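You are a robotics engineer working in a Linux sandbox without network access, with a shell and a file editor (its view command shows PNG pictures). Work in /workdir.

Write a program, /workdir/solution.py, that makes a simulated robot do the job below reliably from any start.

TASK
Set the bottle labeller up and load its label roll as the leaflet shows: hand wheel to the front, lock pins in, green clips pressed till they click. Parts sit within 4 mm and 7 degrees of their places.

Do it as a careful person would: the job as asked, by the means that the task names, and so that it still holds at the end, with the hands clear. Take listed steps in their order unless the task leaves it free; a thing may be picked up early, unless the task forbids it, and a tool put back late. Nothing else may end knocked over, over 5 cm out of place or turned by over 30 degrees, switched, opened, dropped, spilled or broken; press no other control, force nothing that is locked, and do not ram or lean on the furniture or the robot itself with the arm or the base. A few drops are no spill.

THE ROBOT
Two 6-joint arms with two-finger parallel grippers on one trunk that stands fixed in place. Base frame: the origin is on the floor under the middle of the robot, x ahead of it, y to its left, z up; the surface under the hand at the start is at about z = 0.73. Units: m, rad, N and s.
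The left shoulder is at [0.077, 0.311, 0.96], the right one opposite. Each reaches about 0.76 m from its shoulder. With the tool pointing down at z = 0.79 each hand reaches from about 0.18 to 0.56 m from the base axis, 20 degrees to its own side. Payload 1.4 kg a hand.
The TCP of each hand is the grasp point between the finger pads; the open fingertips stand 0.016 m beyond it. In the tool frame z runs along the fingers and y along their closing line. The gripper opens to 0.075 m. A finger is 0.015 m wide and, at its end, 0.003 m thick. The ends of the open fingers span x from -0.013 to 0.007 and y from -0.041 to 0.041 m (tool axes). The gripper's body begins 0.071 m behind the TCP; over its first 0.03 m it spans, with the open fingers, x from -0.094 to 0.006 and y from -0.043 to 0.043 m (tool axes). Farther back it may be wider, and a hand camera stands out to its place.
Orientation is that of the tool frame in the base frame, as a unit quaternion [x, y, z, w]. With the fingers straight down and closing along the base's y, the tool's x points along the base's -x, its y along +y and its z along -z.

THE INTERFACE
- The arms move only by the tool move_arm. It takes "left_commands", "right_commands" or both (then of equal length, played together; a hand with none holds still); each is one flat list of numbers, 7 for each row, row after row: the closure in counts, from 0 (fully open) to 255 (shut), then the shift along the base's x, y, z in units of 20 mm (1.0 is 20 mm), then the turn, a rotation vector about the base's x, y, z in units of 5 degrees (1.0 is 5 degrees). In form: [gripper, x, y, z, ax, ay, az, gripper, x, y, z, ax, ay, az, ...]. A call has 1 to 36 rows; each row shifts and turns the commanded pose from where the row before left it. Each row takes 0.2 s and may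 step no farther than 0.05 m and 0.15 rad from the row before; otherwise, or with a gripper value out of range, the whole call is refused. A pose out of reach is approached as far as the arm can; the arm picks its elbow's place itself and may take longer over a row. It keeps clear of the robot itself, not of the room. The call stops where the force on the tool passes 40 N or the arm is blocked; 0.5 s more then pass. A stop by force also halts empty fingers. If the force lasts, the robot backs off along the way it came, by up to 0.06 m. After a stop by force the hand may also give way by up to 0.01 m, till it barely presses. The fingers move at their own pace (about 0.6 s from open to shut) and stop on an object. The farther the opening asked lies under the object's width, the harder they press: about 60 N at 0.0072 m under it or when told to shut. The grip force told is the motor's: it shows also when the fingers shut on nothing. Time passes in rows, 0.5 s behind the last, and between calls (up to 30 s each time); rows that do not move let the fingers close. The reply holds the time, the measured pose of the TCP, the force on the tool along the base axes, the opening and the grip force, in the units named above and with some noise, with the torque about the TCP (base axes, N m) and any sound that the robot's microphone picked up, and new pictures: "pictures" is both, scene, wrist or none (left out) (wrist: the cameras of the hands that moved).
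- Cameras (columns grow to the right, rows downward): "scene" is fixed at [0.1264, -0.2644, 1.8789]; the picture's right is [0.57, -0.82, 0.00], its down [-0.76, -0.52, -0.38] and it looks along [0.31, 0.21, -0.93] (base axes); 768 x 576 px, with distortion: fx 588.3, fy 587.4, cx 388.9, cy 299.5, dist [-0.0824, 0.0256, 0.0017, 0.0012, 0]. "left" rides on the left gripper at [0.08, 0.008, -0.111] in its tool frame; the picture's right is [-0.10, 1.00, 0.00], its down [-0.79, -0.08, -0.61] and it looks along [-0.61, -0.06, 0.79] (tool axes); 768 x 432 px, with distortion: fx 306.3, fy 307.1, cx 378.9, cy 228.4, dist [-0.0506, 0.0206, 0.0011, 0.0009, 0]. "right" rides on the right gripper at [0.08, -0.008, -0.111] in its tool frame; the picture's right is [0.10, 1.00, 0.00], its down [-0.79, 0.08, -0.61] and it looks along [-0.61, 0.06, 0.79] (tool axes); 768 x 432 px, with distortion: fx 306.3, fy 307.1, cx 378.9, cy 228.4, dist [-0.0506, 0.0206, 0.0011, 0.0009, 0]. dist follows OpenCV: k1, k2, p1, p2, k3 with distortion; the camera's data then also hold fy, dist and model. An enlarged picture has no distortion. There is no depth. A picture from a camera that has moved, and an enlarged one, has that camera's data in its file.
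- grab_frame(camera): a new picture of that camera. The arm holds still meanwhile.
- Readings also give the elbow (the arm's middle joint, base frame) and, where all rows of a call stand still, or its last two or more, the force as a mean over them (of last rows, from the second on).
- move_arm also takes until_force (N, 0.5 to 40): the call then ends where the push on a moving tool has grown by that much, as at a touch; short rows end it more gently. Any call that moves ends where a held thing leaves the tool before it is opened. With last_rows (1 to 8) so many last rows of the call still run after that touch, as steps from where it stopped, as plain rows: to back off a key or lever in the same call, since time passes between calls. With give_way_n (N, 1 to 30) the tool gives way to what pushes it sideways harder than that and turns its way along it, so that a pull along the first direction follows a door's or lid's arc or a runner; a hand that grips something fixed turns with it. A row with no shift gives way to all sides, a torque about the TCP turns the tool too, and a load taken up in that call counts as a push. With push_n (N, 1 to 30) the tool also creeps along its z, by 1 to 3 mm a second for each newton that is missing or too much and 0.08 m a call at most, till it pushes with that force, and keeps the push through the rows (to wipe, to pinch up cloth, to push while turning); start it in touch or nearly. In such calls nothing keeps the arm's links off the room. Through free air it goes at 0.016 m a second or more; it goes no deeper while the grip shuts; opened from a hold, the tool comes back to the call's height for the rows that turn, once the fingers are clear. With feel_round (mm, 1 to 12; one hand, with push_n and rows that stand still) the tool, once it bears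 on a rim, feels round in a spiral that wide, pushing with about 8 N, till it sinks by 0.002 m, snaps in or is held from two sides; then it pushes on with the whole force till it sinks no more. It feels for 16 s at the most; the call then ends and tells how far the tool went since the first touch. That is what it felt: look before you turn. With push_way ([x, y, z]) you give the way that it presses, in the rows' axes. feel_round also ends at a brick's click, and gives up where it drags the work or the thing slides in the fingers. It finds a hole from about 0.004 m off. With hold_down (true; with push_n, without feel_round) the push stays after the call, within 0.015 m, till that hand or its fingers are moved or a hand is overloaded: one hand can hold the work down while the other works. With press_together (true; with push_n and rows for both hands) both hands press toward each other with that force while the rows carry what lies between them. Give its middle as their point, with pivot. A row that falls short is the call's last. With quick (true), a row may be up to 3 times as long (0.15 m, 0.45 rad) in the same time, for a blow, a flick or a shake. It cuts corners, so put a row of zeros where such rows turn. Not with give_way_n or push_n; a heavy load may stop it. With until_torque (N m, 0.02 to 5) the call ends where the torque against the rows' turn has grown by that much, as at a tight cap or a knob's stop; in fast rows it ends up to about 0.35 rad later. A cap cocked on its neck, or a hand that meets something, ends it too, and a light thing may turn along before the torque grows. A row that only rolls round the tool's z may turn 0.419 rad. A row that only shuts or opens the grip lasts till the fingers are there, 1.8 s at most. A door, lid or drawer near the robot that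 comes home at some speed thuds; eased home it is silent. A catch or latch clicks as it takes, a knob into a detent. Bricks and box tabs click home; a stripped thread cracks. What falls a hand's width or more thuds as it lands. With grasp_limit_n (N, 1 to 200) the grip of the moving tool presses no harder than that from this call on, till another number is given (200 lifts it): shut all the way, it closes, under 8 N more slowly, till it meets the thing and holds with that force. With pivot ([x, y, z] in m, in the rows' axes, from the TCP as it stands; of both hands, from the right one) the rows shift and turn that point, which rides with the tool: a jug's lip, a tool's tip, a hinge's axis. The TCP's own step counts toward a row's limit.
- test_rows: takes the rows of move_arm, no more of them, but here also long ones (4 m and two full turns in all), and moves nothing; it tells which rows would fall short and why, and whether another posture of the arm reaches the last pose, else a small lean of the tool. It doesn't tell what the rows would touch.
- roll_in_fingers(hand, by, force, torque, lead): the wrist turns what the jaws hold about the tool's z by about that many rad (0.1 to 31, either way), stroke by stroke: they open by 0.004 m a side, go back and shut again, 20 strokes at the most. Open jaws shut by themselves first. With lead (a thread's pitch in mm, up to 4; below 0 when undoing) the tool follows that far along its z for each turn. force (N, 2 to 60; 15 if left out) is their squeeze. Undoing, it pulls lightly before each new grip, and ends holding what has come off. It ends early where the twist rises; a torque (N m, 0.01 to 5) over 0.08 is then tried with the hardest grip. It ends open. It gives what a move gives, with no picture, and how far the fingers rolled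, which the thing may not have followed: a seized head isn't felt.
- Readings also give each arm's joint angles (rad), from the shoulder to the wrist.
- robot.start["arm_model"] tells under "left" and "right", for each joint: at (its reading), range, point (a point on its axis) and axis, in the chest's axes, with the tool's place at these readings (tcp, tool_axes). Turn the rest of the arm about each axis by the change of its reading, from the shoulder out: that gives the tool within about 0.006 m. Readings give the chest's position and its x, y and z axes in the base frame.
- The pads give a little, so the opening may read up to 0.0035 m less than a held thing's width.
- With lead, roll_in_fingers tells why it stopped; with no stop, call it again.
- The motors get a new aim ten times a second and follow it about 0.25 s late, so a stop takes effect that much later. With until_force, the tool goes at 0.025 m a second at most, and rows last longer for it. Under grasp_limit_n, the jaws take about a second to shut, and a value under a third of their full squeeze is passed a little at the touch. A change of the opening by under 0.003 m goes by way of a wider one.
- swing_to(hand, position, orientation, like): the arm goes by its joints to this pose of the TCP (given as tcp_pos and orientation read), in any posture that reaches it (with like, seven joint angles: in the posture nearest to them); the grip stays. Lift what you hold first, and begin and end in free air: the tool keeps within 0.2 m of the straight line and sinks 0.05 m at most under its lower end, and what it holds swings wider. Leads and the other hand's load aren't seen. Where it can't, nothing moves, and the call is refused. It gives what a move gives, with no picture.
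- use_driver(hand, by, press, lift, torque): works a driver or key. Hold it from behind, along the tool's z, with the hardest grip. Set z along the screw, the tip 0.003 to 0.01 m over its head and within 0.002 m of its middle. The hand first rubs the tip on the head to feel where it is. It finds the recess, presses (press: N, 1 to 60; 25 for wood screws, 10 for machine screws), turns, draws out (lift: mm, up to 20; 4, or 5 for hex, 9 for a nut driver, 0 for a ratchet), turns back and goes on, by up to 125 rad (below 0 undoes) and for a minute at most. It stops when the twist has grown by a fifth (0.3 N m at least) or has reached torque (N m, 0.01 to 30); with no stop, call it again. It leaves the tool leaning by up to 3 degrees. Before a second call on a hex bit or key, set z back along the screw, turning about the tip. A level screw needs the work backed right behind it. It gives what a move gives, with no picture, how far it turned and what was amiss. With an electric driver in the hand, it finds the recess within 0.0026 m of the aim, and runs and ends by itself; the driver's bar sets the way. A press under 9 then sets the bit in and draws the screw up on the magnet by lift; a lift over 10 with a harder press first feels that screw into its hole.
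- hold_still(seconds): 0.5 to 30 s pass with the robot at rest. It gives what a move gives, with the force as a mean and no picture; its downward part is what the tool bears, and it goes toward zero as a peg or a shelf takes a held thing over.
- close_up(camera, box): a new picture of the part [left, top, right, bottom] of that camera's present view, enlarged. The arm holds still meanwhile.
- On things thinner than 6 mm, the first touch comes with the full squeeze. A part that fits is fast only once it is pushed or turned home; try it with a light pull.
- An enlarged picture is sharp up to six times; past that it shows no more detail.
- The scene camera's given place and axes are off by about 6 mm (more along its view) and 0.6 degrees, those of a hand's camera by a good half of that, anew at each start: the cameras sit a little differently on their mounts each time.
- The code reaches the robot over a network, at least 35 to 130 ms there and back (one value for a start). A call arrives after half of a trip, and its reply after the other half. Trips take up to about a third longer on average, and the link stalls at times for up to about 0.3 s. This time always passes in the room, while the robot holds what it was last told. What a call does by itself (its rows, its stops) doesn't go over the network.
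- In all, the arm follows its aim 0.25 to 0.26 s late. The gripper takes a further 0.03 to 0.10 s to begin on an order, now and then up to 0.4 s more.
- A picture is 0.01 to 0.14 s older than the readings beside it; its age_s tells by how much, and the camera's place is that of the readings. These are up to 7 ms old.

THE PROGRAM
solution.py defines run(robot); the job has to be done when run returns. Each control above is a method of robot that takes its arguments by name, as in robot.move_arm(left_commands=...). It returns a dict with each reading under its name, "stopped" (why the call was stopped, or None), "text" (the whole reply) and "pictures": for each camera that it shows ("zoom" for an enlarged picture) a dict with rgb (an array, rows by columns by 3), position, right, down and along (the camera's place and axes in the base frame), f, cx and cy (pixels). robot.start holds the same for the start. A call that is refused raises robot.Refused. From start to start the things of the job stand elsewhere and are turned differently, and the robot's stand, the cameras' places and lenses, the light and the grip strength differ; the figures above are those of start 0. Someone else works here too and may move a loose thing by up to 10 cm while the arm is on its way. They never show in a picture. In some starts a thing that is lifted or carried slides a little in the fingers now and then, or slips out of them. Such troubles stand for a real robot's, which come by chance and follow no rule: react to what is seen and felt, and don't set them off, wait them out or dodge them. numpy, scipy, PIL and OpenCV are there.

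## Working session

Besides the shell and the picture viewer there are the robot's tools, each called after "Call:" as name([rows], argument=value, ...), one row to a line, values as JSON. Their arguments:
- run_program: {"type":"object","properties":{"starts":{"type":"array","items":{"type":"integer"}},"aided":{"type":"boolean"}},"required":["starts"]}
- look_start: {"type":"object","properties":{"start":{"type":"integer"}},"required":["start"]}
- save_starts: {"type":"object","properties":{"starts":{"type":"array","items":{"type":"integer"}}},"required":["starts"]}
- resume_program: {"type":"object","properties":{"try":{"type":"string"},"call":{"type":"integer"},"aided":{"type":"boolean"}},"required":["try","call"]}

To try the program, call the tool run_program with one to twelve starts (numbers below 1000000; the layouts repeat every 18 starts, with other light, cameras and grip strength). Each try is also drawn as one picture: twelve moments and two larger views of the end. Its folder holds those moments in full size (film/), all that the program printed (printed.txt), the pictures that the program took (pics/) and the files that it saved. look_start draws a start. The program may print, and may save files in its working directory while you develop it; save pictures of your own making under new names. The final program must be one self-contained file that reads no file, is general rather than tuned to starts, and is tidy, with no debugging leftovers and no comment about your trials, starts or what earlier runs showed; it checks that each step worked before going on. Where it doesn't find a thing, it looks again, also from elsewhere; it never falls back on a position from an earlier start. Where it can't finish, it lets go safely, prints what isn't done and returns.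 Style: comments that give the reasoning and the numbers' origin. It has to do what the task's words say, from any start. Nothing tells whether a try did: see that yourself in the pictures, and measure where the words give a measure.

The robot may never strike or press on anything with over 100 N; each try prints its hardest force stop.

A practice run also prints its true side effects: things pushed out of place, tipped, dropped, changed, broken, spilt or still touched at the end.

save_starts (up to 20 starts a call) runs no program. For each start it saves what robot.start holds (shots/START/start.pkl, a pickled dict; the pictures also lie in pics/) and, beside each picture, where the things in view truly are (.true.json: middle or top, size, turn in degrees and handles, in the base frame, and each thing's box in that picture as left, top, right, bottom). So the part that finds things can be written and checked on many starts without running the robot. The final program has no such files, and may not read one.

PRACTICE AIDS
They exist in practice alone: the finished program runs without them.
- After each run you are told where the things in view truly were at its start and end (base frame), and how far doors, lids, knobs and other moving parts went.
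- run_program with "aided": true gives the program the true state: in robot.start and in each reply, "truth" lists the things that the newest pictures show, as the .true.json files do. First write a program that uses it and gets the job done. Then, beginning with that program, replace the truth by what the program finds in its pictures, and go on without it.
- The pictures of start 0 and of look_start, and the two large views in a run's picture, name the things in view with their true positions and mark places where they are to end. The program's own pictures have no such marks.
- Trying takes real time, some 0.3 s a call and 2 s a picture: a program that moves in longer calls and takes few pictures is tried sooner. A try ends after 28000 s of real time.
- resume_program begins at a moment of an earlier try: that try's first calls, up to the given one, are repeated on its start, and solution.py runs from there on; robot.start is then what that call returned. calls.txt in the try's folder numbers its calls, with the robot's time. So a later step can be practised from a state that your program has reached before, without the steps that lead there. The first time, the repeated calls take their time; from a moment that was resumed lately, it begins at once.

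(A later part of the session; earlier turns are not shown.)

```bash
cd /workdir; cat src/55_bench.py src/60_hand.py
```

```text
# ---------------------------------------------------------------------------------------------
# The bench: what stands where, and what room that leaves a hand
# ---------------------------------------------------------------------------------------------

TABLE = 0.73
DOWN = np.diag([-1.0, 1, -1])           # the tool pointing down, closing along y
PAD = np.array([-2, 0, 8]) * MM         # the point between the pads that is laid on a part


@lru_cache(maxsize=None)
def hand_points(gap):
    """Points on a hand that is open by so many mm, in the tool frame, and the room that each one needs."""
    edges = finger_shape(gap).edges[::4, :3]
    lower, upper = ([-94, -gap / 2 - 24, -101], [7, gap / 2 + 24, -53])
    blocks = [(lower, upper), ([-50, -45, -200], [50, 45, -101]), ([55, -24, -135], [100, 24, -98])]   # wrist, camera
    grids = [np.stack(np.meshgrid(*np.linspace(a, b, 5).T), -1).reshape(-1, 3) * MM for a, b in blocks]
    points = np.vstack([edges, *grids])
    return points, 1 * MM + 0.06 * np.linalg.norm((points - PAD)[:, ::2], axis=1)


def upright(kind, T, like):
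    """A round part's pose, turned about its axis to be as near to another as can be."""
    if kind.axis is None:
        return T
    return pose(T[:3, 3], turn_between(like[:3, :3] @ kind.axis, T[:3, :3] @ kind.axis) @ like[:3, :3])


def box_of(shape, T):
    return apply(T, shape.middle + shape.half * np.array([(x, y, z) for x in (-1, 1) for y in (-1, 1) for z in (-1, 1)]))


def grid(x, y, step):
    return np.stack(np.meshgrid(np.arange(*x, step), np.arange(*y, step), [TABLE]), -1).reshape(-1, 3)


class Thing(Body):
    def __init__(self, kind, T):
        super().__init__(kind.shape, T, 1.5 * MM)
        self.kind = kind
        self.fitted = False     # it is part of the labeller now


class Bench:
    # Behind the labeller stand a basket and the leaflet; the hands keep out of this space (mm).
    BACK = Shape().block((165, 400), (-150, 220), (0, 110)).block((215, 400), (-600, -150), (0, 110))

    def __init__(self):
        self.base, self.boards, self.things = None, [], []

    def landmarks(self):
        return [self.base, *self.boards] if self.base else []

    def labeller(self):
        return [self.base, *(thing for thing in self.things if thing.fitted and thing.kind is PLATE)]

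    def bodies(self, without=()):
        return [body for body in (*self.landmarks(), *self.things) if body not in without]

    def missing(self):
        return [kind for kind in KINDS for _ in range(kind.count - sum(thing.kind is kind for thing in self.things))]

    def floor(self, points):
        """The points, set down on the table or on the board that lies there."""
        points = np.array(points) * (1, 1, 0) + TABLE * EZ
        for body in self.landmarks():
            on = (np.abs(apply(inv(body.T), points) - body.shape.middle) < body.shape.half)[:, :2].all(1)
            points[on, 2] = TABLE + (DECK if body is self.base else BOARD) * MM
        return points

    def room(self, points, without=()):
        """How far each point is from the table and the things, as far as that is under 6 cm."""
        flat = points.reshape(-1, 3)
        room = np.minimum(flat[:, 2] - TABLE, 0.06)
        for body in [*self.bodies(without), Body(self.BACK, self.base.T)] if self.base else []:
            local = apply(inv(body.T), flat)
            near = np.flatnonzero((np.abs(local - body.shape.middle) < body.shape.half + 0.06).all(1))
            room[near] = np.minimum(room[near], body.shape.distance(local[near]))
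        return room.reshape(points.shape[:-1])

    def spare(self, tools, gap, without=()):
        """For each pose of the fingers, the least room that the hand has beyond what it needs."""
        points, needed = hand_points(round(gap / MM))
        return (self.room(points @ tools[:, :3, :3].swapaxes(1, 2) + tools[:, None, :3, 3], without) - needed).min(1)

    def inspect(self, view, thing, doubt, least=View.FAIR_SHARE):
        """Correct a lying part's pose. Was it there? None if too little of its place is in view."""
        kind, others = thing.kind, self.bodies([thing])
        if kind is PEEL and thing.T[2, 2] > 0.9:
            # It is seen edge on, which tells little of its height and tilt; but what it stands on fixes them.
            known = spread((50, 50, 0.5), (50, 0.3, 50), thing.T[:3, :3])
            doubt = np.linalg.inv(np.linalg.inv(doubt) + np.linalg.inv(known))
        ways = [thing]
        if kind in (PLATE, ORANGE_ROLLER) and not thing.fitted:
            ways.append(thing.at(thing.T @ pose(rotation=rot(np.pi * EZ))))
        (start, _), body = max(((view.search([way], doubt, others), way) for way in ways), key=lambda row: row[0][1])
        motion, _, share, count = view.refine([body], doubt, others, start=start)
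        note('sight', kind.name, share, count, difference(motion @ body.T, thing.T) / np.repeat([MM, DEG], 3))
        if count < 30:
            return None
        if share > least:
            thing.T = upright(kind, motion @ body.T, body.T)
        return bool(share > least)

    def find_boards(self, view):
        for shape, parts in BOARDS:
            if all(board.shape is not shape for board in self.boards):
                places = grid(self.base.T[0, 3] + np.array([-0.15, 0.1]), view.camera[1, 3] + np.array([-0.25, 0.25]), 0.008)
                rests = [pose(rotation=self.base.T[:3, :3] @ rot(EZ * yaw * DEG)) for yaw in range(-20, 21, 4)]
                T = view.locate(shape, rests, places, spread((6, 6, 0.5), (0.1, 0.1, 2)), self.bodies(), blur=5)
                if T is not None:
                    self.boards.append(Body(shape, T))
                    self.things += [Thing(kind, T @ pose(np.array(place) * MM)) for kind, place in parts]

    def follow_boards(self, view):
        """The boards lie loose and get nudged, and the parts on them go along."""
        for board in self.boards:
            motion, _, share, count = view.refine([board], spread((1.5, 1.5, 0.01), (0.01, 0.01, 0.4)), self.bodies([board]))
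            if share > view.FAIR_SHARE and count > 150:
                for thing in self.things:
                    if board.shape.distance(apply(inv(board.T), [thing.T[:3, 3]])) < 0.045 and not thing.fitted:
                        thing.T = motion @ thing.T
                board.T = motion @ board.T

    def candidates(self, view, kind):
        """Where in the view a part of this kind may lie, the likeliest poses first."""
        picture, eye = view.pictures[0], view.camera[:3, 3]
        places = self.floor(grid(self.base.T[0, 3] + np.array([-0.25, 0.2]), eye[1] + np.array([-0.24, 0.24]), 0.005))
        pixels = picture.project(apply(inv(view.camera), places + min(kind.shape.half) * EZ))
        likely = picture.inside(pixels)
        if kind.colour:
            tinted = cv2.dilate(picture.mask(kind.colour).astype(np.uint8), np.ones((15, 15)))
            likely[likely] = tinted[tuple(pixels[likely, ::-1].astype(int).T)]
        if not likely.any():
            return []
        # The right colour inside the outline adds about 0.2 to a score.
        least = 0.75 if kind.shape.edges[:, 12].any() else 0.62
        chosen = []
        for score, T in view.seek(kind.shape, kind.rests(), places[likely], spread(4, (3, 3, 5)), self.bodies()):
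            note('  candidate', kind.name, score, T[:3, 3] / MM)
            if score > least and all(np.linalg.norm(difference(T, other) * Chain.LEVER) > 0.03 for other in chosen):
                chosen.append(T)
        return chosen[:3]


# ---------------------------------------------------------------------------------------------
# Hands: where the tool truly is, what its camera sees, and where it may go
# ---------------------------------------------------------------------------------------------

class Drift:
    """How the tool's true pose differs from the read one: a Gaussian process over the postures."""
    REACH = np.array([0.6, 0.5, 0.5, 0.6, 0.6, 1.5])        # rad over which the error changes

    def __init__(self, chain):
        self.chain = chain
        self.postures, self.errors, self.noises = [], [], []

    def _kernel(self, a, b):
        def factors(postures):
            # A shift of the whole arm, a shift in the tool's frame, and turns about the joints' axes.
            T, J = self.chain.forward(postures)
            F = np.zeros((len(T), 6, 12))
            F[:, :3, :3], F[:, :3, 3:6] = 8 * MM * np.eye(3), 3 * MM * T[:, :3, :3]
            F[:, 3:, 6:] = J[:, 3:] * np.array([1, 1, 1, 2, 2.5, 5]) * DEG
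            return F.reshape(-1, 12)
        apart = (((np.array(a)[:, None] - np.array(b)) / self.REACH) ** 2).sum(2)
        return (factors(a) @ factors(b).T + np.kron(np.exp(-0.5 * apart), spread(5, 1.2))
                + np.kron(np.exp(-20 * apart), spread(0.7, 0.2)))

    def add(self, q, error, noise):
        self.postures, self.errors, self.noises = (old[-39:] + [new] for old, new in zip(
            (self.postures, self.errors, self.noises), (q, error, noise)))
        # Load and play change the error between visits, so the newest look counts the most.
        stale = [noise + min(age, 6) * spread(0.4, 0.1) for age, noise in enumerate(self.noises[::-1])][::-1]
        self.inverse = np.linalg.inv(self._kernel(self.postures, self.postures) + block_diag(*stale))

    def at(self, q):
        """The error and its covariance."""
        prior = self._kernel([q], [q])
        if not self.postures:
            return np.zeros(6), prior
        link = self._kernel([q], self.postures)
        gain = link @ self.inverse
        return gain @ np.ravel(self.errors), prior - gain @ link.T


class Hand(Arm):
    """Its pose is reckoned from its camera; the fingers and what they hold are measured in the pictures."""

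    def __init__(self, robot, side, bench):
        super().__init__(robot, side)
        self.bench = bench
        self.mount = inv(self.T) @ Picture(robot.start['pictures'][side]).given
        self.drift = Drift(self.chain)
        self.fingers = np.eye(4)                # in the tool's frame, as is the hold
        self.fingers_known = False
        self.held, self.hold = None, None

    def play(self, aims, **options):
        done = super().play(aims, **options)
        if self.held and self.gap < max(self.held.kind.width - 8 * MM, 1.5 * MM):
            thing, self.held = self.held, None
            self.bench.things.remove(thing)
            raise Mishap('the %s slipped out of the fingers' % thing.kind.name)
        return done

    def tool(self, q=None):
        q = self.q if q is None else q
        return moved(self.chain.forward(q)[0], self.drift.at(q)[0])

    def posture(self, tool, seed=None):
        """The reading at which the tool truly has this pose, and its room within the joint limits."""
        q, room = self.chain.inverse(tool, seed)
        for _ in range(2):
            q, room = self.chain.inverse(moved(tool, -self.drift.at(q)[0]), q)
        return q, room

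    def view(self, zoom=None):
        """A picture, and an enlarged one of the middle of these points."""
        wide = Picture(self.robot.grab_frame(camera=self.side)['pictures'][self.side])
        camera, pictures = self.tool() @ self.mount, [wide]
        if zoom is not None:
            pixels = wide.project(apply(inv(camera), zoom))
            half = wide.size / 2 * np.clip(np.max((np.ptp(pixels, axis=0) + 70) / wide.size), 0.2, 0.6)
            middle = np.clip((pixels.min(0) + pixels.max(0)) / 2, half, wide.size - half)
            box = np.r_[middle - half, middle + half].astype(int).tolist()
            pictures.append(Picture(self.robot.close_up(camera=self.side, box=box)['pictures']['zoom']))
        riders = [Body(finger_shape(self.gap / MM), inv(self.mount) @ self.fingers, 1 * MM)]
        if self.held:
            riders.append(Body(self.held.shape, inv(self.mount) @ self.hold, 2 * MM))
        return View(pictures, camera, riders)

    def find_fingers(self, view):
        """The camera sits a few mm off its given place, which the open fingers in its picture reveal."""
        alone = View(view.pictures, self.mount)
        doubt = spread(1, 0.1) if self.fingers_known else spread(4, 0.35)
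        motion, _, share, _ = alone.fit([Body(view.riders[0].shape, self.fingers)], doubt, pivot=self.mount[:3, 3])
        note('fingers', share, apply(motion @ self.fingers, (0, 0, 0)) / MM)
        if share > 0.5:
            self.fingers, self.fingers_known = motion @ self.fingers, True
            view.riders[0].T = inv(self.mount) @ self.fingers

    def bearings(self, view, landmarks):
        """Fit the landmarks to learn where the camera truly is."""
        others = self.bench.bodies([*landmarks, self.held])
        tool = self.tool()
        doubt = 2 * self.drift.at(self.q)[1] + spread(1.5, 0.4)
        motion, covariance, share, count = view.fit(landmarks, doubt, others, tool[:3, 3])
        note('bearings', share, count, difference(inv(motion) @ tool, tool) / np.repeat([MM, DEG], 3))
        if share < 0.58 or count < 60:
            return False
        self.drift.add(self.q, difference(inv(motion) @ tool, self.T), covariance + spread(0.05, 0.02))
        view.camera = self.tool() @ self.mount
        return True

    def find_held(self, view, doubt):
        """Fit what the fingers hold; the doubt is in its own axes. Failing that, it may have slid far."""
        alone = View(view.pictures, self.mount, view.riders[:1])
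        B = np.kron(np.eye(2), self.hold[:3, :3])
        for covariance in (B @ doubt @ B.T, spread((7, 1.5, 7), (3, 15, 3))):
            motion, _, share, count = alone.fit([Body(self.held.shape, self.hold)], covariance, pivot=apply(self.fingers, PAD))
            note('held', share, count, B.T @ difference(motion @ self.hold, self.hold) / np.repeat([MM, DEG], 3))
            if share > view.FAIR_SHARE:
                break
        if share < 0.5:
            snap(view, [self.held.at(view.camera @ inv(self.mount) @ self.hold)], self.bench)
            raise Mishap('the %s is not seen in the fingers' % self.held.kind.name)
        self.hold = motion @ self.hold
        view.riders[1].T = inv(self.mount) @ self.hold

    def find_parts(self, view, kinds):
        """Look for the missing parts of these kinds, and check each find in an enlarged picture."""
        for kind in self.bench.missing():
            for T in self.bench.candidates(view, kind) if kind in kinds else ():
                thing = Thing(kind, T)
                if self.bench.inspect(self.view(box_of(kind.shape, T)), thing, spread(4, 3), least=0.7):
                    note('FOUND', kind.name, thing.T[:3, 3] / MM)
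                    self.bench.things.append(thing)
                    break

    def glide(self, tool, step=6 * MM):
        """In a straight line."""
        start = self.tool()
        way = difference(tool, start)
        count = int(max(np.linalg.norm(way[:3]) / step, np.linalg.norm(way[3:]) / (6 * step))) + 1
        end = self.chain.forward(self.posture(tool, self.q)[0])[0]
        way = difference(end, self.T)
        self.follow(self.chain.inverse([moved(self.T, way * (k + 1) / count) for k in range(count)], self.q)[0])

    def travel(self, target):
        """By the joints to a posture, over whatever is in the way."""
        points, needed = hand_points(round(self.gap / MM))
        if self.held:
            load = apply(self.hold, self.held.shape.corners[::3])
            points, needed = np.vstack([points, load]), np.r_[needed, np.full(len(load), 3 * MM)]
        ends = np.array([self.q, target])
        tools = self.chain.forward(ends)[0]
        best = None
        for height in TABLE + np.array([0, 0.1, 0.13, 0.16, 0.19, 0.22]):
            stops = [ends[0], *(self._raised(q, height) for q in ends), ends[1]]
            path = np.vstack([self._stretch(a, b) for a, b in zip(stops, stops[1:])])
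            poses = np.array([self.tool(q) for q in path])
            spare = (self.bench.room(points @ poses[:, :3, :3].swapaxes(1, 2) + poses[:, None, :3, 3], [self.held])
                     - needed).min(1)
            # Fast moves cut corners by up to 2 cm; near the ends there may be less room than that.
            away = np.min([np.linalg.norm(poses[:, :3, 3] - T[:3, 3], axis=1) for T in tools], axis=0)
            lack = np.max(np.minimum(0.025, 0.5 * away) - spare)
            if best is None or lack < best[0]:
                best = lack, path
            if lack <= 0:
                break
        self.follow(best[1])

    def _raised(self, q, height):
        """The posture with the tool at least this high, drawn in as far as the elbow needs it."""
        T = self.chain.forward(q)[0]
        inward = unit((self.chain.point[0] - T[:3, 3]) * (1, 1, 0))
        rise = max(height - T[2, 3], 0)
        postures, room = self.chain.inverse([shifted(T, rise * (EZ + k * inward)) for k in np.linspace(0, 1, 6)], q)
        return postures[np.argmax((room > 0) & (postures[:, 2] >= min(q[2], Chain.EASY) - 0.05))]

    def _stretch(self, start, end):
        """Postures on the line between two, a row apart."""
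        speed = self.chain.forward(np.linspace(start, end, 5))[1] @ (end - start)
        count = int(np.max(np.linalg.norm(speed.reshape(-1, 2, 3), axis=2) / (0.025, 0.1)) + 0.99)
        return np.linspace(start, end, count + 1)[1:] if count else np.array([end])
```

```bash
cd /workdir; cat src/70_plan.py src/80_work.py
```

```text
# ---------------------------------------------------------------------------------------------
# Choosing a grip that suits both where a part lies and where it goes
# ---------------------------------------------------------------------------------------------

HOVER = 28 * MM         # above a grip, the fingertips are clear of what they are to take
LOOKOUT = 70 * MM       # from here a part and its surroundings are in view


class Seat:
    """Where a part goes, and how it gets there. A stage of the way is how far the part is short of its
    goal (mm), how far behind it (mm), and how far its front is tipped up (degrees)."""

    def __init__(self, name, kind, goal, way, clear, mouth, lean=28, stroke=None, sweep=0, slack=2, final=True):
        self.name, self.kind, self.goal, self.way = name, kind, goal, way
        self.clear = (clear, *mouth[1:])        # from here on, nothing can touch
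        self.mouth = mouth                      # here the fit gets tight
        self.lean = lean                        # degrees that the hand had best lean forward
        self.stroke = stroke                    # at this depth it is drawn to so far behind its goal
        self.sweep = sweep                      # mm that it is slid back and forth if it doesn't go in
        self.slack = slack                      # mm that it may be short of its goal when let go
        self.final = final                      # it is in the labeller

    def at(self, short, behind=0, tip=0):
        return shifted(self.goal @ pose(behind * MM * EX, rot(tip * DEG * EY)), -short * MM * self.way)

    def holds(self, thing):
        """Is the part within 3.5 mm and 6 degrees of its place? The inner disc may wait for the roll."""
        offset = difference(thing.T, upright(self.kind, self.goal, thing.T))
        if self.kind is DISC:
            offset[:3] -= np.clip(offset[:3] @ self.way, -self.slack * MM, 0) * self.way
        return bool(np.linalg.norm(offset[:3]) < 3.5 * MM and np.linalg.norm(offset[3:]) < 6 * DEG)


def alikes(kind, T):
    """The poses in which a part looks the same as in this one."""
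    turns = [np.eye(3)] if kind.axis is None else [rot(kind.axis * a * DEG) for a in range(0, 360, 12)]
    if kind.axis is not None and abs(T[2, :3] @ kind.axis) < 0.9:
        spoke = EZ if kind.axis is EX else EX
        up = unit(T[2, :3] - (T[2, :3] @ kind.axis) * kind.axis)
        turns = [rot(kind.axis * np.arctan2(np.cross(spoke, up) @ kind.axis, spoke @ up)) @ R for R in turns]
    if kind.reversible:
        turns += [R @ rot(EZ * np.pi) for R in turns]
    return np.array([T @ pose(rotation=R) for R in turns])


def retreat(tools):
    """The way up from a grip: it slants back with the hand, which spares reach."""
    return unit(EZ - tools[..., :3, 2])


def strain(hand, tools, gap, away, without):
    """The cost of being at these poses of the fingers and of backing away from them; infinite if it can't be."""
    cost = np.zeros(len(tools))
    for share in (0, 1, 0.4, 0.12, 0.25) if np.any(away) else (0,):
        open_ = np.flatnonzero(np.isfinite(cost))
        if len(open_):
            poses = tools[open_]
            poses[:, :3, 3] += share * np.broadcast_to(away, (len(tools), 3))[open_]
            error = hand.drift.at(hand.chain.inverse(poses[0])[0])[0]
            q, room = hand.chain.inverse([moved(T @ inv(hand.fingers), -error) for T in poses])
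            elbow = np.minimum(q[:, 2], hand.chain.inverse(poses, q)[0][:, 2] + 0.15)
            cost[open_] += np.where(room < 0.1, np.inf, 8 * np.maximum(0.3 - room, 0)
                                    + 15 * np.maximum(Chain.EASY - elbow, 0) ** 2)
            open_, poses = open_[room >= 0.1], poses[room >= 0.1]
        if len(open_):
            spare = hand.bench.spare(poses, gap, without) / MM
            cost[open_] += np.where(spare < -2.5, np.inf, 0.05 * np.maximum(3 - spare, 0) ** 2)
    return cost


def grips(kind):
    """Poses of the fingers in a part's frame, each with its lean from the part's z and a cost."""
    rows = []
    for facing in (0, np.pi) if kind is ORANGE_ROLLER else (0,):
        for rank, hold in enumerate(kind.holds):
            for lean in range(0, 71, 5):
                R = rot(EZ * facing) @ rot(-EY * lean * DEG) @ DOWN
                rows.append((pose(hold - R @ PAD, R), lean, 0.4 * rank))
    return [np.array(column) for column in zip(*rows)]


def seat_costs(hand, thing, seat):
    """For each grip, the cost of bringing the part into the seat with it."""
    holds, leans, cost = grips(thing.kind)
    gap = thing.kind.width + 4 * MM
    return (cost + ((leans - seat.lean) / 15) ** 2 + 0.5 * strain(hand, seat.at(3) @ holds, gap, 0, [thing])
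            + strain(hand, seat.at(*seat.mouth) @ holds, gap, -(seat.clear[0] - seat.mouth[0] + 10) * MM * seat.way, [thing]))


def plan(hand, thing, costs, T=None):
    """The best grip: its cost, the thing's pose as the hand is to take it, and the fingers' pose in that."""
    kind = thing.kind
    holds, poses = grips(kind)[0], alikes(kind, thing.T if T is None else T)
    tools = poses[:, None] @ holds
    # Best is a level closing line; a hand that leans more than 55 degrees comes too low with its camera.
    cost = costs + (tools[..., 2, 1] / 0.3) ** 2
    pose_at, hold_at = np.nonzero(np.isfinite(cost) & (np.abs(tools[..., 2, 1]) < 0.65) & (tools[..., 2, 2] < -0.57))
    if not len(pose_at):
        return np.inf, None, None
    tools = tools[pose_at, hold_at]
    cost = cost[pose_at, hold_at] + strain(hand, tools, kind.width + 2 * kind.clearance, LOOKOUT * retreat(tools), [thing])
    best = cost.argmin()
    return cost[best], poses[pose_at[best]], holds[hold_at[best]]


def resting_place(kind, T):
    """A seat that is only a place to lay a part down."""
    return Seat('place for the ' + kind.name, kind, T, -EZ, kind.lift / MM + 12, (kind.lift / MM - 6, 0, 0), 15,
                slack=9, final=False)


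def seats(base):
    """The leaflet's steps 2 to 9, in its order."""
    def seat(name, kind, place, way, *stages, **options):
        return Seat(name, kind, base @ pose(np.array(place) * MM), base[:3, :3] @ way, *stages, **options)

    def in_notch(notch, above):
        return 0, SOCKET_Y + notch[0], PLATE_TOP - notch[2] + above

    def on_shaft(name, kind, y, x, **options):
        depth = x + kind.shape.half[0] / MM - SHAFT_END
        return seat(name, kind, (x, y, SHAFT_Z), EX, depth + 10, (depth - 2, 0, 0), **options)

    # The peel plate has 1 mm of play between the side plates, and a clip has 0.5 mm on one. So they go in
    # tipped and too far back, and are drawn forward until they drop. The side plates rock by 4 mm,
    # which a stroke has to outdo. The fingers meet the wall before the inner disc does: the roll pushes it on.
    left, right = SHAFTS
    sides = (('rear', SOCKET_X), ('front', -SOCKET_X))
    return [
        *(seat(side + ' side plate', PLATE, (x, SOCKET_Y, DECK + 27.5), -EZ, 22, (13.3, 0, 0), sweep=6)
          for side, x in sides),
        seat('black roller', BLACK_ROLLER, in_notch(BLACK_NOTCH, AXLE), -EZ, 36, (18.5, 0.3, -1.5), sweep=10),
        seat('orange roller', ORANGE_ROLLER, in_notch(ORANGE_NOTCH, AXLE), -EZ, 42, (18.5, 0.3, -1.5), sweep=10),
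        seat('peel plate', PEEL, in_notch(PEEL_NOTCH, -PEEL_EAR), -EZ, 42, (27, 4, -5), 25, stroke=(6, -7), sweep=9),
        *(seat(side + ' clip', CLIP, (x, SOCKET_Y + KEY_NOTCH[0], PLATE_TOP + 1.5), -EZ, 17,
               (6, 3 * np.sign(x), 6 * np.sign(x)), stroke=(6, -5 * np.sign(x)), sweep=5, slack=2.5)
          for side, x in sides),
        on_shaft('inner disc', DISC, left, WALL - 4, lean=40, slack=12),
        on_shaft('label roll', ROLL, left, WALL - 28),
        on_shaft('spool', SPOOL, right, WALL - 28),
        on_shaft('outer disc', DISC, left, WALL - 52),
        *(seat(side + ' lock pin', PIN, (PIN_X, y, SHAFT_Z + SHAFT_RADIUS + 4.3), -EZ, 35, (24.5, 0, 0), sweep=7, slack=12)
          for side, y in (('left', left), ('right', right)))]
# ---------------------------------------------------------------------------------------------
# Taking a part and fitting it
# ---------------------------------------------------------------------------------------------

def tolerance(tool, point, shift_mm, turn_deg, axes):
    """The pose errors at the tool that keep a point, which rides with it, within these bounds."""
    carry = np.eye(6)
    carry[:3, 3:] = skew(point - tool[:3, 3])
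    return carry @ spread(shift_mm, turn_deg, axes) @ carry.T


def sight(hand, thing, doubt, neighbours=False):
    """Look at a lying part and correct its pose. What is no longer there is struck off and looked for."""
    bench = hand.bench
    view = hand.view(box_of(thing.shape, thing.T))
    hand.find_fingers(view)
    if hand.bearings(view, bench.landmarks()):
        bench.follow_boards(view)
    else:
        doubt = doubt + hand.drift.at(hand.q)[1]
    there = bench.inspect(view, thing, doubt)
    snap(view, [thing], bench)
    if not there:
        bench.things.remove(thing)
    for other in list(bench.things) if neighbours else ():
        if other is not thing and not other.fitted and np.linalg.norm(other.T[:3, 3] - thing.T[:3, 3]) < 0.12:
            if bench.inspect(view, other, spread(3, 2), least=0.5) is False:
                bench.things.remove(other)
                hand.find_parts(view, [other.kind])
    if not there:
        hand.find_parts(view, [thing.kind])
        raise Mishap('the %s is not where it was' % thing.kind.name)


def take(hand, thing, seat):
    """Pick the part up with a grip that suits the seat."""
    kind, costs = thing.kind, seat_costs(hand, thing, seat)

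    def choose():
        cost, T, grip = plan(hand, thing, costs)
        if not np.isfinite(cost):
            raise Mishap('the %s lies so that it can\'t be taken for its place' % kind.name)
        note('plan', cost, np.arctan2(grip[0, 2], -grip[2, 2]) / DEG)
        thing.T = T
        return grip

    def over(height):
        tool = thing.T @ grip @ inv(hand.fingers)
        return shifted(tool, height * retreat(tool))

    def close_in(height, bounds):
        hand.glide(over(height))
        done = hand.settle(hand.posture(over(height), hand.q)[0],
                           tolerance(over(height), apply(over(height), PAD), bounds, 1, thing.T[:3, :3]))
        note('close in', done, difference(hand.tool(), over(height)) / np.repeat([MM, DEG], 3))

    grip = choose()
    hand.closure = 255 * max(1 - (kind.width + 2 * kind.clearance) / hand.SPAN, 0)
    hand.travel(hand.posture(over(LOOKOUT))[0])
    sight(hand, thing, spread(6, 4), neighbours=True)
    grip = choose()
    for _ in range(2):
        hand.travel(hand.posture(over(HOVER))[0])
        sight(hand, thing, spread(2.5, 2))
        if np.linalg.norm(difference(hand.tool(), over(HOVER)) * Chain.LEVER) < 0.02:
            break
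    close_in(HOVER, (3, 1.2, 6))
    close_in(0, (1.8, 1.2, 1.2))
    hold = inv(hand.tool()) @ thing.T
    hand.open_to(0, 4)
    note('gap', hand.gap / MM, hand.reply[hand.side + '_gripper_force'])
    if not -4 * MM < hand.gap - kind.width < 2 * MM:
        hand.open_to(kind.width + 2 * kind.clearance)
        raise Mishap('the fingers missed the %s' % kind.name)
    # The pads square the part up and centre it; along them it stays as it was.
    slip = difference(inv(hand.fingers) @ hold @ grip, np.eye(4)) * (1, 0, 1, 0, 1, 0)
    hand.held, hand.hold, hand.grip = thing, hand.fingers @ twist(slip, np.zeros(3)) @ inv(grip), grip
    hand.unladen = hand.sag.copy()
    hand.glide(shifted(hand.tool(), kind.lift * EZ))
    hand.glide(shifted(hand.tool(), 35 * MM * retreat(hand.tool())))
    view = hand.view(box_of(thing.shape, hand.tool() @ hand.hold))
    hand.find_held(view, spread(2, (3, 1.5, 3)))
    snap(view, [thing.at(view.camera @ inv(hand.mount) @ hand.hold)], hand.bench)


class Fitting:
    """The moves that bring a held part into its seat."""

    def __init__(self, hand, seat):
        self.hand, self.seat, self.thing = hand, seat, hand.held
        self.axes = seat.goal[:3, :3]
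        self.downward = abs(seat.way[2]) > 0.9
        self.snaps = hand.snaps

    def posture(self, stage, seed):
        """The posture that holds the part at this stage."""
        hand, T = self.hand, self.seat.at(*stage)
        T = upright(self.thing.kind, T, T @ hand.grip @ inv(hand.fingers) @ hand.hold)
        return hand.posture(T @ inv(hand.hold), seed)[0]

    def nose(self):
        """The middle of the part's leading end."""
        return apply(self.hand.tool() @ self.hand.hold, self.thing.shape.half * (self.axes.T @ self.seat.way))

    def offset(self):
        """From the goal to the part, in the goal's axes."""
        T = self.hand.tool() @ self.hand.hold
        return np.kron(np.eye(2), self.axes.T) @ difference(T, upright(self.thing.kind, self.seat.goal, T))

    def short(self):
        return -self.offset()[:3] @ self.axes.T @ self.seat.way / MM

    def report(self, what):
        note(what, self.offset() / np.repeat([MM, DEG], 3))

    def look(self, doubt):
        """At the held part, and at what it is to go to."""
        hand, thing, bench = self.hand, self.thing, self.hand.bench
        view = hand.view(np.vstack([box_of(thing.shape, T) for T in (hand.tool() @ hand.hold, self.seat.at(*self.seat.mouth))]))
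        hand.find_held(view, doubt)
        hand.bearings(view, bench.labeller() if self.seat.final else bench.landmarks())
        snap(view, [thing.at(view.camera @ inv(hand.mount) @ hand.hold)], hand.bench)
        check(hand, hand.tool() @ hand.hold, thing.kind)

    def line_up(self):
        """Come to rest just before the mouth. If the way is down, then on the arc along which the shoulder
        alone swings the part in."""
        hand, seat = self.hand, self.seat
        for turn in range(4):
            self.look(spread(2.5, 3) if turn == 0 else spread(0.7, 0.7))
            if self.downward:
                swing = np.eye(6)[1] / -hand.J[2, 1]
                bounds = tolerance(hand.tool(), self.nose(), (0.7, 0.8, 0.8), (1, 1.5, 0.45), self.axes)
                bounds += np.outer(hand.J @ swing, hand.J @ swing) * (2 * MM) ** 2
                target = self.posture(seat.mouth, hand.q) - 5 * MM * swing
            else:
                bounds = tolerance(hand.tool(), self.nose(), (2.5, 1.2, 1.2), (3, 1.2, 1), self.axes)
                target = self.posture((seat.mouth[0] + 5, 0, 0), hand.q)
            miss = hand.J @ (target - hand.q)
            self.report('line up')
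            if miss @ np.linalg.solve(bounds, miss) < (2 if seat.final else 12):
                break
            hand.settle(target, bounds)

    def engage(self):
        """Only the shoulder moves, in small steps, so that the other joints stay as they were set."""
        hand = self.hand
        aim = hand.q + hand.sag
        aim[1] += hand.BAND[1]
        for _ in range(10):
            if self.short() < self.seat.mouth[0] - 2.5 or (aim - hand.q - hand.sag)[1] > hand.BAND[1] + 0.025:
                break
            aim[1] += 0.007
            hand.play([aim])
        self.report('engaged')

    def shove(self, stage, force, rows=4, drag=np.zeros(3)):
        hand = self.hand
        end = self.posture(stage, hand.q)
        rows = max(int(np.linalg.norm(hand.J[:3] @ (end - hand.q)) / (3 * MM)), rows)
        hand.shove(np.linspace(hand.q, end, rows), force * self.seat.way + drag, self.nose())
        self.report('shoved %.0f %.0f %.0f %.1f' % (*stage, force))

    def advance(self, stage):
        """Go on in short shoves, so that the force stays low if the part is blocked. Did it get there?"""
        stuck, step = 0, 8
        for _ in range(12):
            before = self.short()
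            if before < stage[0] + 1 or stuck == 2:
                break
            self.shove((max(before - step, stage[0]), *stage[1:]), 1.5 + 1.5 * stuck)
            stuck = stuck + 1 if before - self.short() < 2 else 0
            step = 8 if stuck or self.downward else 25
        return self.short() < stage[0] + self.seat.slack

    def slide(self, behind, tip):
        """Sideways under a light push, so that the part drops in where it can. Friction holds the soft wrist
        back by 5 mm for each newton, so what is missing is made up for by more drag."""
        level, drag = self.short(), np.zeros(3)
        side = np.sign(behind * MM - self.offset()[0])
        for _ in range(3):
            self.shove((max(level - 2, 0), behind, tip), 0.5, 8, drag)
            miss = (np.array([behind, 0, 0]) - self.offset()[:3] / MM) * (1, 1, 0)
            if side * miss[0] < 2 or self.short() < level - 2.5:
                break
            drag += self.axes @ miss / 5

    def push(self):
        seat = self.seat
        _, behind, tip = seat.mouth
        if seat.stroke:
            self.advance((seat.stroke[0], behind, tip))
            self.slide(seat.stroke[1], tip)
        for side in (-1, 1, 0):
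            if self.advance((0, 0, 0)) or not seat.sweep * side:
                break
            self.slide(seat.sweep * side, 0)
        if seat.final and self.short() < seat.slack + 1.5:
            # The links give by 2 mm before the readings show it, so push on a little. A clip snaps at about 4 N.
            for force in (4, 7) if seat.kind is CLIP else (2,):
                if self.hand.snaps == self.snaps:
                    self.shove((max(self.short() - 3, -2), 0, 0), force)
        self.hand.relax()

    def seated(self):
        self.look(spread(1.5, 3))
        self.report('seen')
        aside = np.linalg.norm(np.cross(self.offset()[:3] / MM, self.axes.T @ self.seat.way))
        return aside < (4.5 if self.seat.final else 10) and self.short() < self.seat.slack + 1.5

    def withdraw(self):
        self.hand.glide(shifted(self.hand.tool(), min(self.short() - self.seat.clear[0], 0) * MM * self.seat.way))

    def release(self):
        hand, thing = self.hand, self.thing
        thing.T, hand.held = hand.tool() @ hand.hold, None
        hand.sag = hand.unladen
        hand.closure = 255 * max(1 - (thing.kind.width + 6 * MM) / hand.SPAN, 0)
        hand.relax(3)
        hand.glide(shifted(hand.tool(), 40 * MM * retreat(hand.tool())))

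    def run(self):
        hand, seat, thing = self.hand, self.seat, self.thing
        hand.travel(self.posture((seat.clear[0] + 15, *seat.clear[1:]), None))
        self.look(spread(3.5, 3))
        for _ in range(5):
            hand.glide(hand.tool(self.posture(seat.clear, hand.q)))
            self.line_up()
            if self.downward:
                self.engage()
            self.push()
            if self.seated():
                break
            self.withdraw()
        else:
            raise Mishap('the %s does not go in' % thing.kind.name)
        self.release()
        thing.T, thing.fitted = seat.goal, seat.final
        sight(hand, thing, spread(3, 3))
        note('FINAL', seat.name, difference(thing.T, upright(thing.kind, seat.goal, thing.T)) / np.repeat([MM, DEG], 3))
        if seat.kind is CLIP and seat.final and hand.snaps == self.snaps:
            press(hand, thing)
        if seat.final:
            thing.fitted = seat.holds(thing)
            if not thing.fitted:
                raise Mishap('the %s did not stay in its place' % thing.kind.name)
            thing.T = seat.goal


def press(hand, thing):
    """Press a part home from above with the shut fingertips, till it snaps."""
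    axes, snaps = hand.bench.base.T[:3, :3], hand.snaps
    R = axes @ rot(-EY * 25 * DEG) @ DOWN
    tip = apply(hand.fingers, (6 * MM, 0, 16 * MM))
    top = apply(thing.T, (0, 0, thing.shape.middle[2] + thing.shape.half[2]))

    def over(height):
        return pose(top + height * EZ - R @ tip, R)

    hand.closure = 255
    hand.glide(over(22 * MM))
    hand.bearings(hand.view(box_of(thing.shape, thing.T)), hand.bench.labeller())
    hand.glide(over(5 * MM))
    hand.settle(hand.posture(over(5 * MM), hand.q)[0], tolerance(over(0), top, (1.2, 3, 2), 3, axes))
    for force in (1.5, 4, 8, 14):
        hand.shove(np.linspace(hand.q, hand.posture(over(-1 * MM), hand.q)[0], 4), -force * EZ, top, shake=0)
        note('press', force, hand.reply[hand.side + '_force'], (apply(hand.tool(), tip) - top) / MM)
        if hand.snaps > snaps:
            break
    hand.play(np.linspace(hand.aim, hand.q + hand.sag, 4))
    hand.glide(over(30 * MM))
    sight(hand, thing, spread(2.5, 3))
    note('PRESSED', hand.snaps > snaps, thing.T[:3, 3] / MM)
```

```bash
cd /workdir; cat src/90_job.py dev/aid.py dev/full.py dev/show.sh dev/t1.py dev/lib.py
```

```text
# ---------------------------------------------------------------------------------------------
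# The job
# ---------------------------------------------------------------------------------------------

class Job:
    # Places to look at the table from: x, y toward the hand's own side, and the lean in degrees. The
    # first is also where a hand waits. The later ones see behind what hides things from the first two.
    LOOKOUTS = (0.27, 0.4, 19), (0.27, 0.14, 19), (0.3, 0.28, 3), (0.42, 0.42, 12), (0.4, 0.16, 15), (0.3, 0.58, 15)
    TRIES = 8       # for each step

    def __init__(self, robot):
        self.bench = Bench()
        self.hands = [Hand(robot, side, self.bench) for side in ('right', 'left')]
        self.busy = None        # the hand that is not at its waiting place

    def go(self, hand, lookout):
        x, y, lean = lookout
        hand.travel(hand.posture(pose((x, y if hand.side == 'left' else -y, TABLE + 0.23), rot(-EY * lean * DEG) @ DOWN))[0])

    def use(self, hand):
        """Only one hand works at a time."""
        if self.busy not in (None, hand):
            self.go(self.busy, self.LOOKOUTS[0])
        self.busy = hand

    def views(self, hands):
        """From one lookout after the other."""
        for lookouts in (self.LOOKOUTS[:2], self.LOOKOUTS[2:]):
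            for hand in hands:
                self.use(hand)
                hand.closure = 0
                for lookout in lookouts:
                    self.go(hand, lookout)
                    yield hand, hand.view()

    def find_labeller(self):
        """Each hand's camera is off by some degrees. The labeller stands level on the table, at the place
        for which those errors are the likeliest."""
        shape, sightings = base_shape(), []
        rests = [pose(rotation=rot(EZ * yaw * DEG)) for yaw in range(-24, 25, 6)]
        for hand, view in self.views(self.hands):
            seen = view.locate(shape, rests, grid((0.35, 0.7), (-0.3, 0.3), 0.012), spread((12, 12, 20), 4), blur=7)
            if seen is not None:
                sightings.append((hand, hand.q, hand.T, inv(seen) @ hand.T))
            if len(sightings) >= 4:
                break
        if len(sightings) < 2:
            raise Mishap('the labeller was not found')

        def base(place):
            return pose((*place[:2], TABLE), rot(EZ * place[2]))

        def errors(place):
            return np.concatenate([np.linalg.solve(np.linalg.cholesky(hand.drift.at(q)[1]), difference(base(place) @ tool, read))
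                                   for hand, q, read, tool in sightings])

        self.bench.base = Body(shape, base(least_squares(errors, (0.5, 0, 0)).x))
        note('BASE', self.bench.base.T[:3, 3] / MM, rotvec(self.bench.base.T[:3, :3]) / DEG)
        for hand, q, read, tool in sightings:
            hand.drift.add(q, difference(self.bench.base.T @ tool, read), spread(1.5, 0.3))

    def search(self, kinds):
        """Look round until the boards and all parts of these kinds are found."""
        bench = self.bench
        for hand, view in self.views(sorted(self.hands, key=lambda hand: hand is not self.busy)):
            if hand.bearings(view, bench.landmarks()):
                bench.find_boards(view)
                hand.find_parts(view, kinds)
            if len(bench.boards) == len(BOARDS) and not set(kinds) & set(bench.missing()):
                break

    def loose(self, kind):
        return [thing for thing in self.bench.things if thing.kind is kind and not thing.fitted]

    def choose(self, seat):
        """The hand and the part for which the step is the easiest; None if there is no way."""
        ways = []
        for hand in self.hands:
            for thing in self.loose(seat.kind):
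                # The hand looks and reaches in from the front, so the part in front goes first.
                cost = plan(hand, thing, seat_costs(hand, thing, seat))[0] + 20 * thing.T[0, 3]
                ways.append((cost + 0.5 * (hand is not self.busy), hand, thing))
        note('choose', [round(way[0], 1) for way in ways])
        cost, hand, thing = min(ways, key=lambda way: way[0])
        return (hand, thing) if np.isfinite(cost) else None

    def shift(self, seat):
        """No grip suits both the part's place and its seat: lay it down turned, in front of the labeller."""
        bench, ways = self.bench, []
        for thing in self.loose(seat.kind):
            finals = [seat_costs(hand, thing, seat) for hand in self.hands]
            for y in (-0.1, 0.1, 0):
                spot = bench.floor([apply(bench.base.T, (-0.15, y, 0))])[0]
                for T in (shifted(rest, spot) for rest in thing.kind.rests()[::2]):
                    if bench.room(box_of(thing.shape, T) * (1, 1, 0) + (TABLE + 0.02) * EZ, [thing]).min() < 0.01:
                        continue
                    later = min(plan(hand, thing, costs, T)[0] for hand, costs in zip(self.hands, finals))
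                    if np.isfinite(later):
                        place = resting_place(thing.kind, T)
                        ways += [(later + plan(hand, thing, seat_costs(hand, thing, place))[0], hand, thing, place)
                                 for hand in self.hands]
        note('shift', sorted(round(way[0], 1) for way in ways)[:5])
        if not any(np.isfinite(way[0]) for way in ways):
            raise Mishap('the %s lies so that no hand can take it' % seat.kind.name)
        return min(ways, key=lambda way: way[0])[1:]

    def recover(self, hand):
        """Get clear of whatever the hand is at, and lay back what it holds."""
        if hand.held:
            Fitting(hand, resting_place(hand.held.kind, hand.held.T)).run()
        else:
            hand.glide(shifted(hand.tool(), 30 * MM * retreat(hand.tool())))

    def fill(self, seat):
        for _ in range(self.TRIES):
            try:
                if not self.loose(seat.kind):
                    self.search([seat.kind])
                if not self.loose(seat.kind):
                    raise Mishap('the %s was not found' % seat.kind.name)
                choice = self.choose(seat)
                hand, thing, place = (*choice, seat) if choice else self.shift(seat)
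                self.use(hand)
                take(hand, thing, place)
                checkpoint('t_' + seat.name, self)
                Fitting(hand, place).run()
                if place is seat:
                    return True
            except Mishap as mishap:
                print('%s: %s' % (seat.name, mishap))
                note('MISHAP', seat.name, mishap)
                checkpoint('m_' + seat.name, self)
                self.recover(self.busy)
        return False

    def run(self):
        for hand in self.hands:
            self.go(hand, self.LOOKOUTS[0])
        self.find_labeller()
        self.search(KINDS)
        checkpoint('survey', self)
        self.assemble(0)

    def assemble(self, first):
        for seat in seats(self.bench.base.T)[first:]:
            if not self.fill(seat):
                print('Not done: the %s and what follows it.' % seat.name)
                break
            checkpoint('p_' + seat.name, self)
        self.use(None)


def run(robot):
    Job(robot).run()

# ===== dev aids =====
import pickle,sys,os,time,json,re
np.set_printoptions(precision=1,suppress=True,linewidth=220)
LOG=[]
def note(*a):
    if not LOG: LOG.append(open('log.txt','w'))
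    print(*[f'{x:.2f}' if isinstance(x,(float,np.floating)) else x for x in a],flush=True,file=LOG[0])
NAMES={'side plate':PLATE,'white peel plate':PEEL,'black roller':BLACK_ROLLER,'orange drive roller':ORANGE_ROLLER,'yellow guide disc':DISC,'label roll':ROLL,'blue take-up spool':SPOOL,'red lock pin':PIN,'green axle clip':CLIP}
def true_bench(s):
    L=json.load(open('/workdir/dev/truth.json'))[str(s%18)]; b=Bench()
    for n,T in L:
        T=np.array(T)
        if n=='labeller base': b.base=Body(base_shape(),T)
        elif 'board' in n: b.boards.append(Body(roller_board_shape() if n=='roller board' else reel_board_shape(),T))
        else: b.things.append(Thing(NAMES[n],T))
    return b
SNAP=[0]
def snap(view,bodies,bench,tag=''):
    p=view.pictures[-1]; img=(255*(p.rgb[:,:,::-1]/255.)**(1/1.3)).astype(np.uint8)
    v=View(view.pictures,view.camera,view.riders[:1])
    for B,O,col,vv in ((bench.landmarks(),[t for t in bench.things if not any(t.shape is b.shape and np.linalg.norm(t.T[:3,3]-b.T[:3,3])<.015 for b in bodies)]+bodies,(255,128,0),v),(bodies,bench.landmarks(),(0,255,255),v),([view.riders[0].at(view.camera@view.riders[0].T)],bodies,(255,0,255),View(view.pictures,view.camera)))[:3 if view.riders else 2]:
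        try: m=vv._marks(p,B,np.eye(4),O,5,3000)
        except Exception: continue
        for u in m.pixel: cv2.circle(img,tuple(np.round(u*16).astype(int)),11,col,-1,cv2.LINE_AA,4)
    SNAP[0]+=1; cv2.imwrite(f's{SNAP[0]:03d}.jpg',img,[1,92]); note('  snap',SNAP[0])
    pickle.dump(([dict(rgb=q.rgb,focal=q.focal,centre=q.centre,dist=q.dist) for q in view.pictures],view.camera,[(b.T,) for b in bodies],[r.T for r in view.riders],[(t.kind.name,t.T,t.fitted) for t in bench.things],bench.base.T,view.riders[0].shape.half[1] if view.riders else None,[k.name for k in KINDS if bodies and k.shape is bodies[0].shape]),open(f's{SNAP[0]:03d}.pkl','wb')) if KEEP else None
KEEP=True
class Counted:
    def __init__(s,r,n=0): s.r=r; s.n=n; s.start=r.start; s.Refused=r.Refused; s.t=0
    def __getattr__(s,k):
        f=getattr(s.r,k)
        def g(**a):
            s.n+=1; r=f(**a); s.t=r.get('t',s.t)
            if r.get('truth'): s.truth=r['truth']
            if r.get('stopped'): note('STOPPED',r['stopped'])
            if r.get('heard'): note('HEARD',repr(r['heard']))
            return r
        return g
def check(hand,T,kind):
    L=[np.array(t['centre']) for t in getattr(hand.robot,'truth',[]) if NAMES.get(t['name']) is kind]
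    c=apply(T,kind.shape.middle*(kind is not PIN))
    if L: note('   truth-est',(min(L,key=lambda p:np.linalg.norm(p-c))-c)*1e3,'elbow %.2f'%hand.q[2])
def start_no(): return int(os.getcwd().split('start')[-1].split('_')[0])
class Pk(pickle.Pickler):
    def persistent_id(s,o):
        if isinstance(o,Counted): return ('robot',0)
        if isinstance(o,Kind): return ('kind',KINDS.index(o))
        if isinstance(o,Shape):
            L=[k.shape for k in KINDS]+[b[0] for b in BOARDS]
            return ('shape',[i for i,x in enumerate(L) if x is o][0]) if any(x is o for x in L) else ('base',0)
        if isinstance(o,type) and o.__name__ in ('Job','Hand','Bench','Body','Thing','Chain','Drift'): return ('class',o.__name__)
        if isinstance(o,dict) and 'text' in o: return ('reply',0)
def checkpoint(name,job):
    robot=job.hands[0].robot; name=name.replace(' ','_'); note('== checkpoint',name,'call',robot.n,'t',robot.t)
    Pk(open(f'cp_{robot.n}.pkl','wb')).dump(job)
def restore(run,n,robot):
    robot=Counted(robot,n)
    class U(pickle.Unpickler):
        def persistent_load(s,p):
            k,i=p
            return {'robot':lambda:robot,'kind':lambda:KINDS[i],'shape':lambda:([k.shape for k in KINDS]+[b[0] for b in BOARDS])[i],'base':base_shape,'class':lambda:globals()[i],'reply':lambda:robot.start}[k]()
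    return U(open(f'/workdir/runs/{run}/cp_{n}.pkl','rb')).load()
def guarded(f):
    def g(robot):
        try: f(robot)
        except Exception:
            import traceback; note(traceback.format_exc()); print('CRASH')
    return g
@guarded
def run(robot):
    Job(Counted(robot)).run()
#!/bin/bash
# show.sh run [grep-out-pattern|]
grep -v -E "^(held|bearings|  snap|fingers|   truth|close in|sight|$2\$)" /workdir/runs/$1/log.txt | sed -e 's/  */ /g; s/\[ /[/g'
from lib import *
class R: pass
for s in map(int,sys.argv[1:]):
    r=R(); r.start=pickle.load(open(f'../shots/{s}/start.pkl','rb')); j=Job(Counted(r) if hasattr(r,'Refused') else r); tb=true_bench(s); b=j.bench; b.base,b.boards,b.things=tb.base,tb.boards,tb.things
    out=[]; t=time.time()
    for k,seat in enumerate(seats(b.base.T)):
        c=j.choose(seat)
        if not c:
            t0=time.time(); h,th,pl=j.shift(seat); out.append('[shift %s %s %.0f %.0fs]'%(h.side,pl.goal[:3,3],np.degrees(rotvec(pl.goal[:3,:3])[2]),time.time()-t0)); th.T=pl.goal; c=j.choose(seat)
        h,th=c; j.busy=h
        c,T,G=plan(h,th,seat_costs(h,th,seat))
        out.append('%s:%s'%(h.side[0]+seat.name.split()[-1][:2],'%.1f/%d'%(c,round(np.degrees(np.arctan2(G[0,2],-G[2,2]))))))
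        th.T=seat.goal; th.fitted=True
    print(s,' '.join(out),'%.0fs'%(time.time()-t),flush=True)
import glob,os,pickle,json,sys
_G=globals()
for f in sorted(glob.glob('/workdir/src/[0-9]*.py')):
    exec(compile(open(f).read(),f,'exec'),_G)
np.set_printoptions(precision=2,suppress=True,linewidth=200)
from tile import tile
def draw(view,bodies,others=(),k=0,scale=1,img=None,col=(0,255,255),gain=1.3):
    p=view.pictures[k]
    if img is None:
        img=(255*(p.rgb[:,:,::-1]/255.)**(1/gain)).astype(np.uint8)
        img=cv2.resize(img,None,fx=scale,fy=scale,interpolation=cv2.INTER_CUBIC)
    m=view._marks(p,bodies,np.eye(4),others,3,3000)
    for u in m.pixel:
        cv2.circle(img,tuple(np.round(((u+.5)*scale-.5)*16).astype(int)),10,col,-1,cv2.LINE_AA,4)
    return img
def loadpic(path):
    d=json.load(open(path[:-4]+'.json')); d['rgb']=cv2.imread(path)[:,:,::-1]; return Picture(d)
exec(open('/workdir/dev/aid.py').read())
QUIET=[True]
def note(*a):
    if not QUIET[0]: print(*[f'{x:.2f}' if isinstance(x,(float,np.floating)) else x for x in a])
def snap(*a,**k): pass
```

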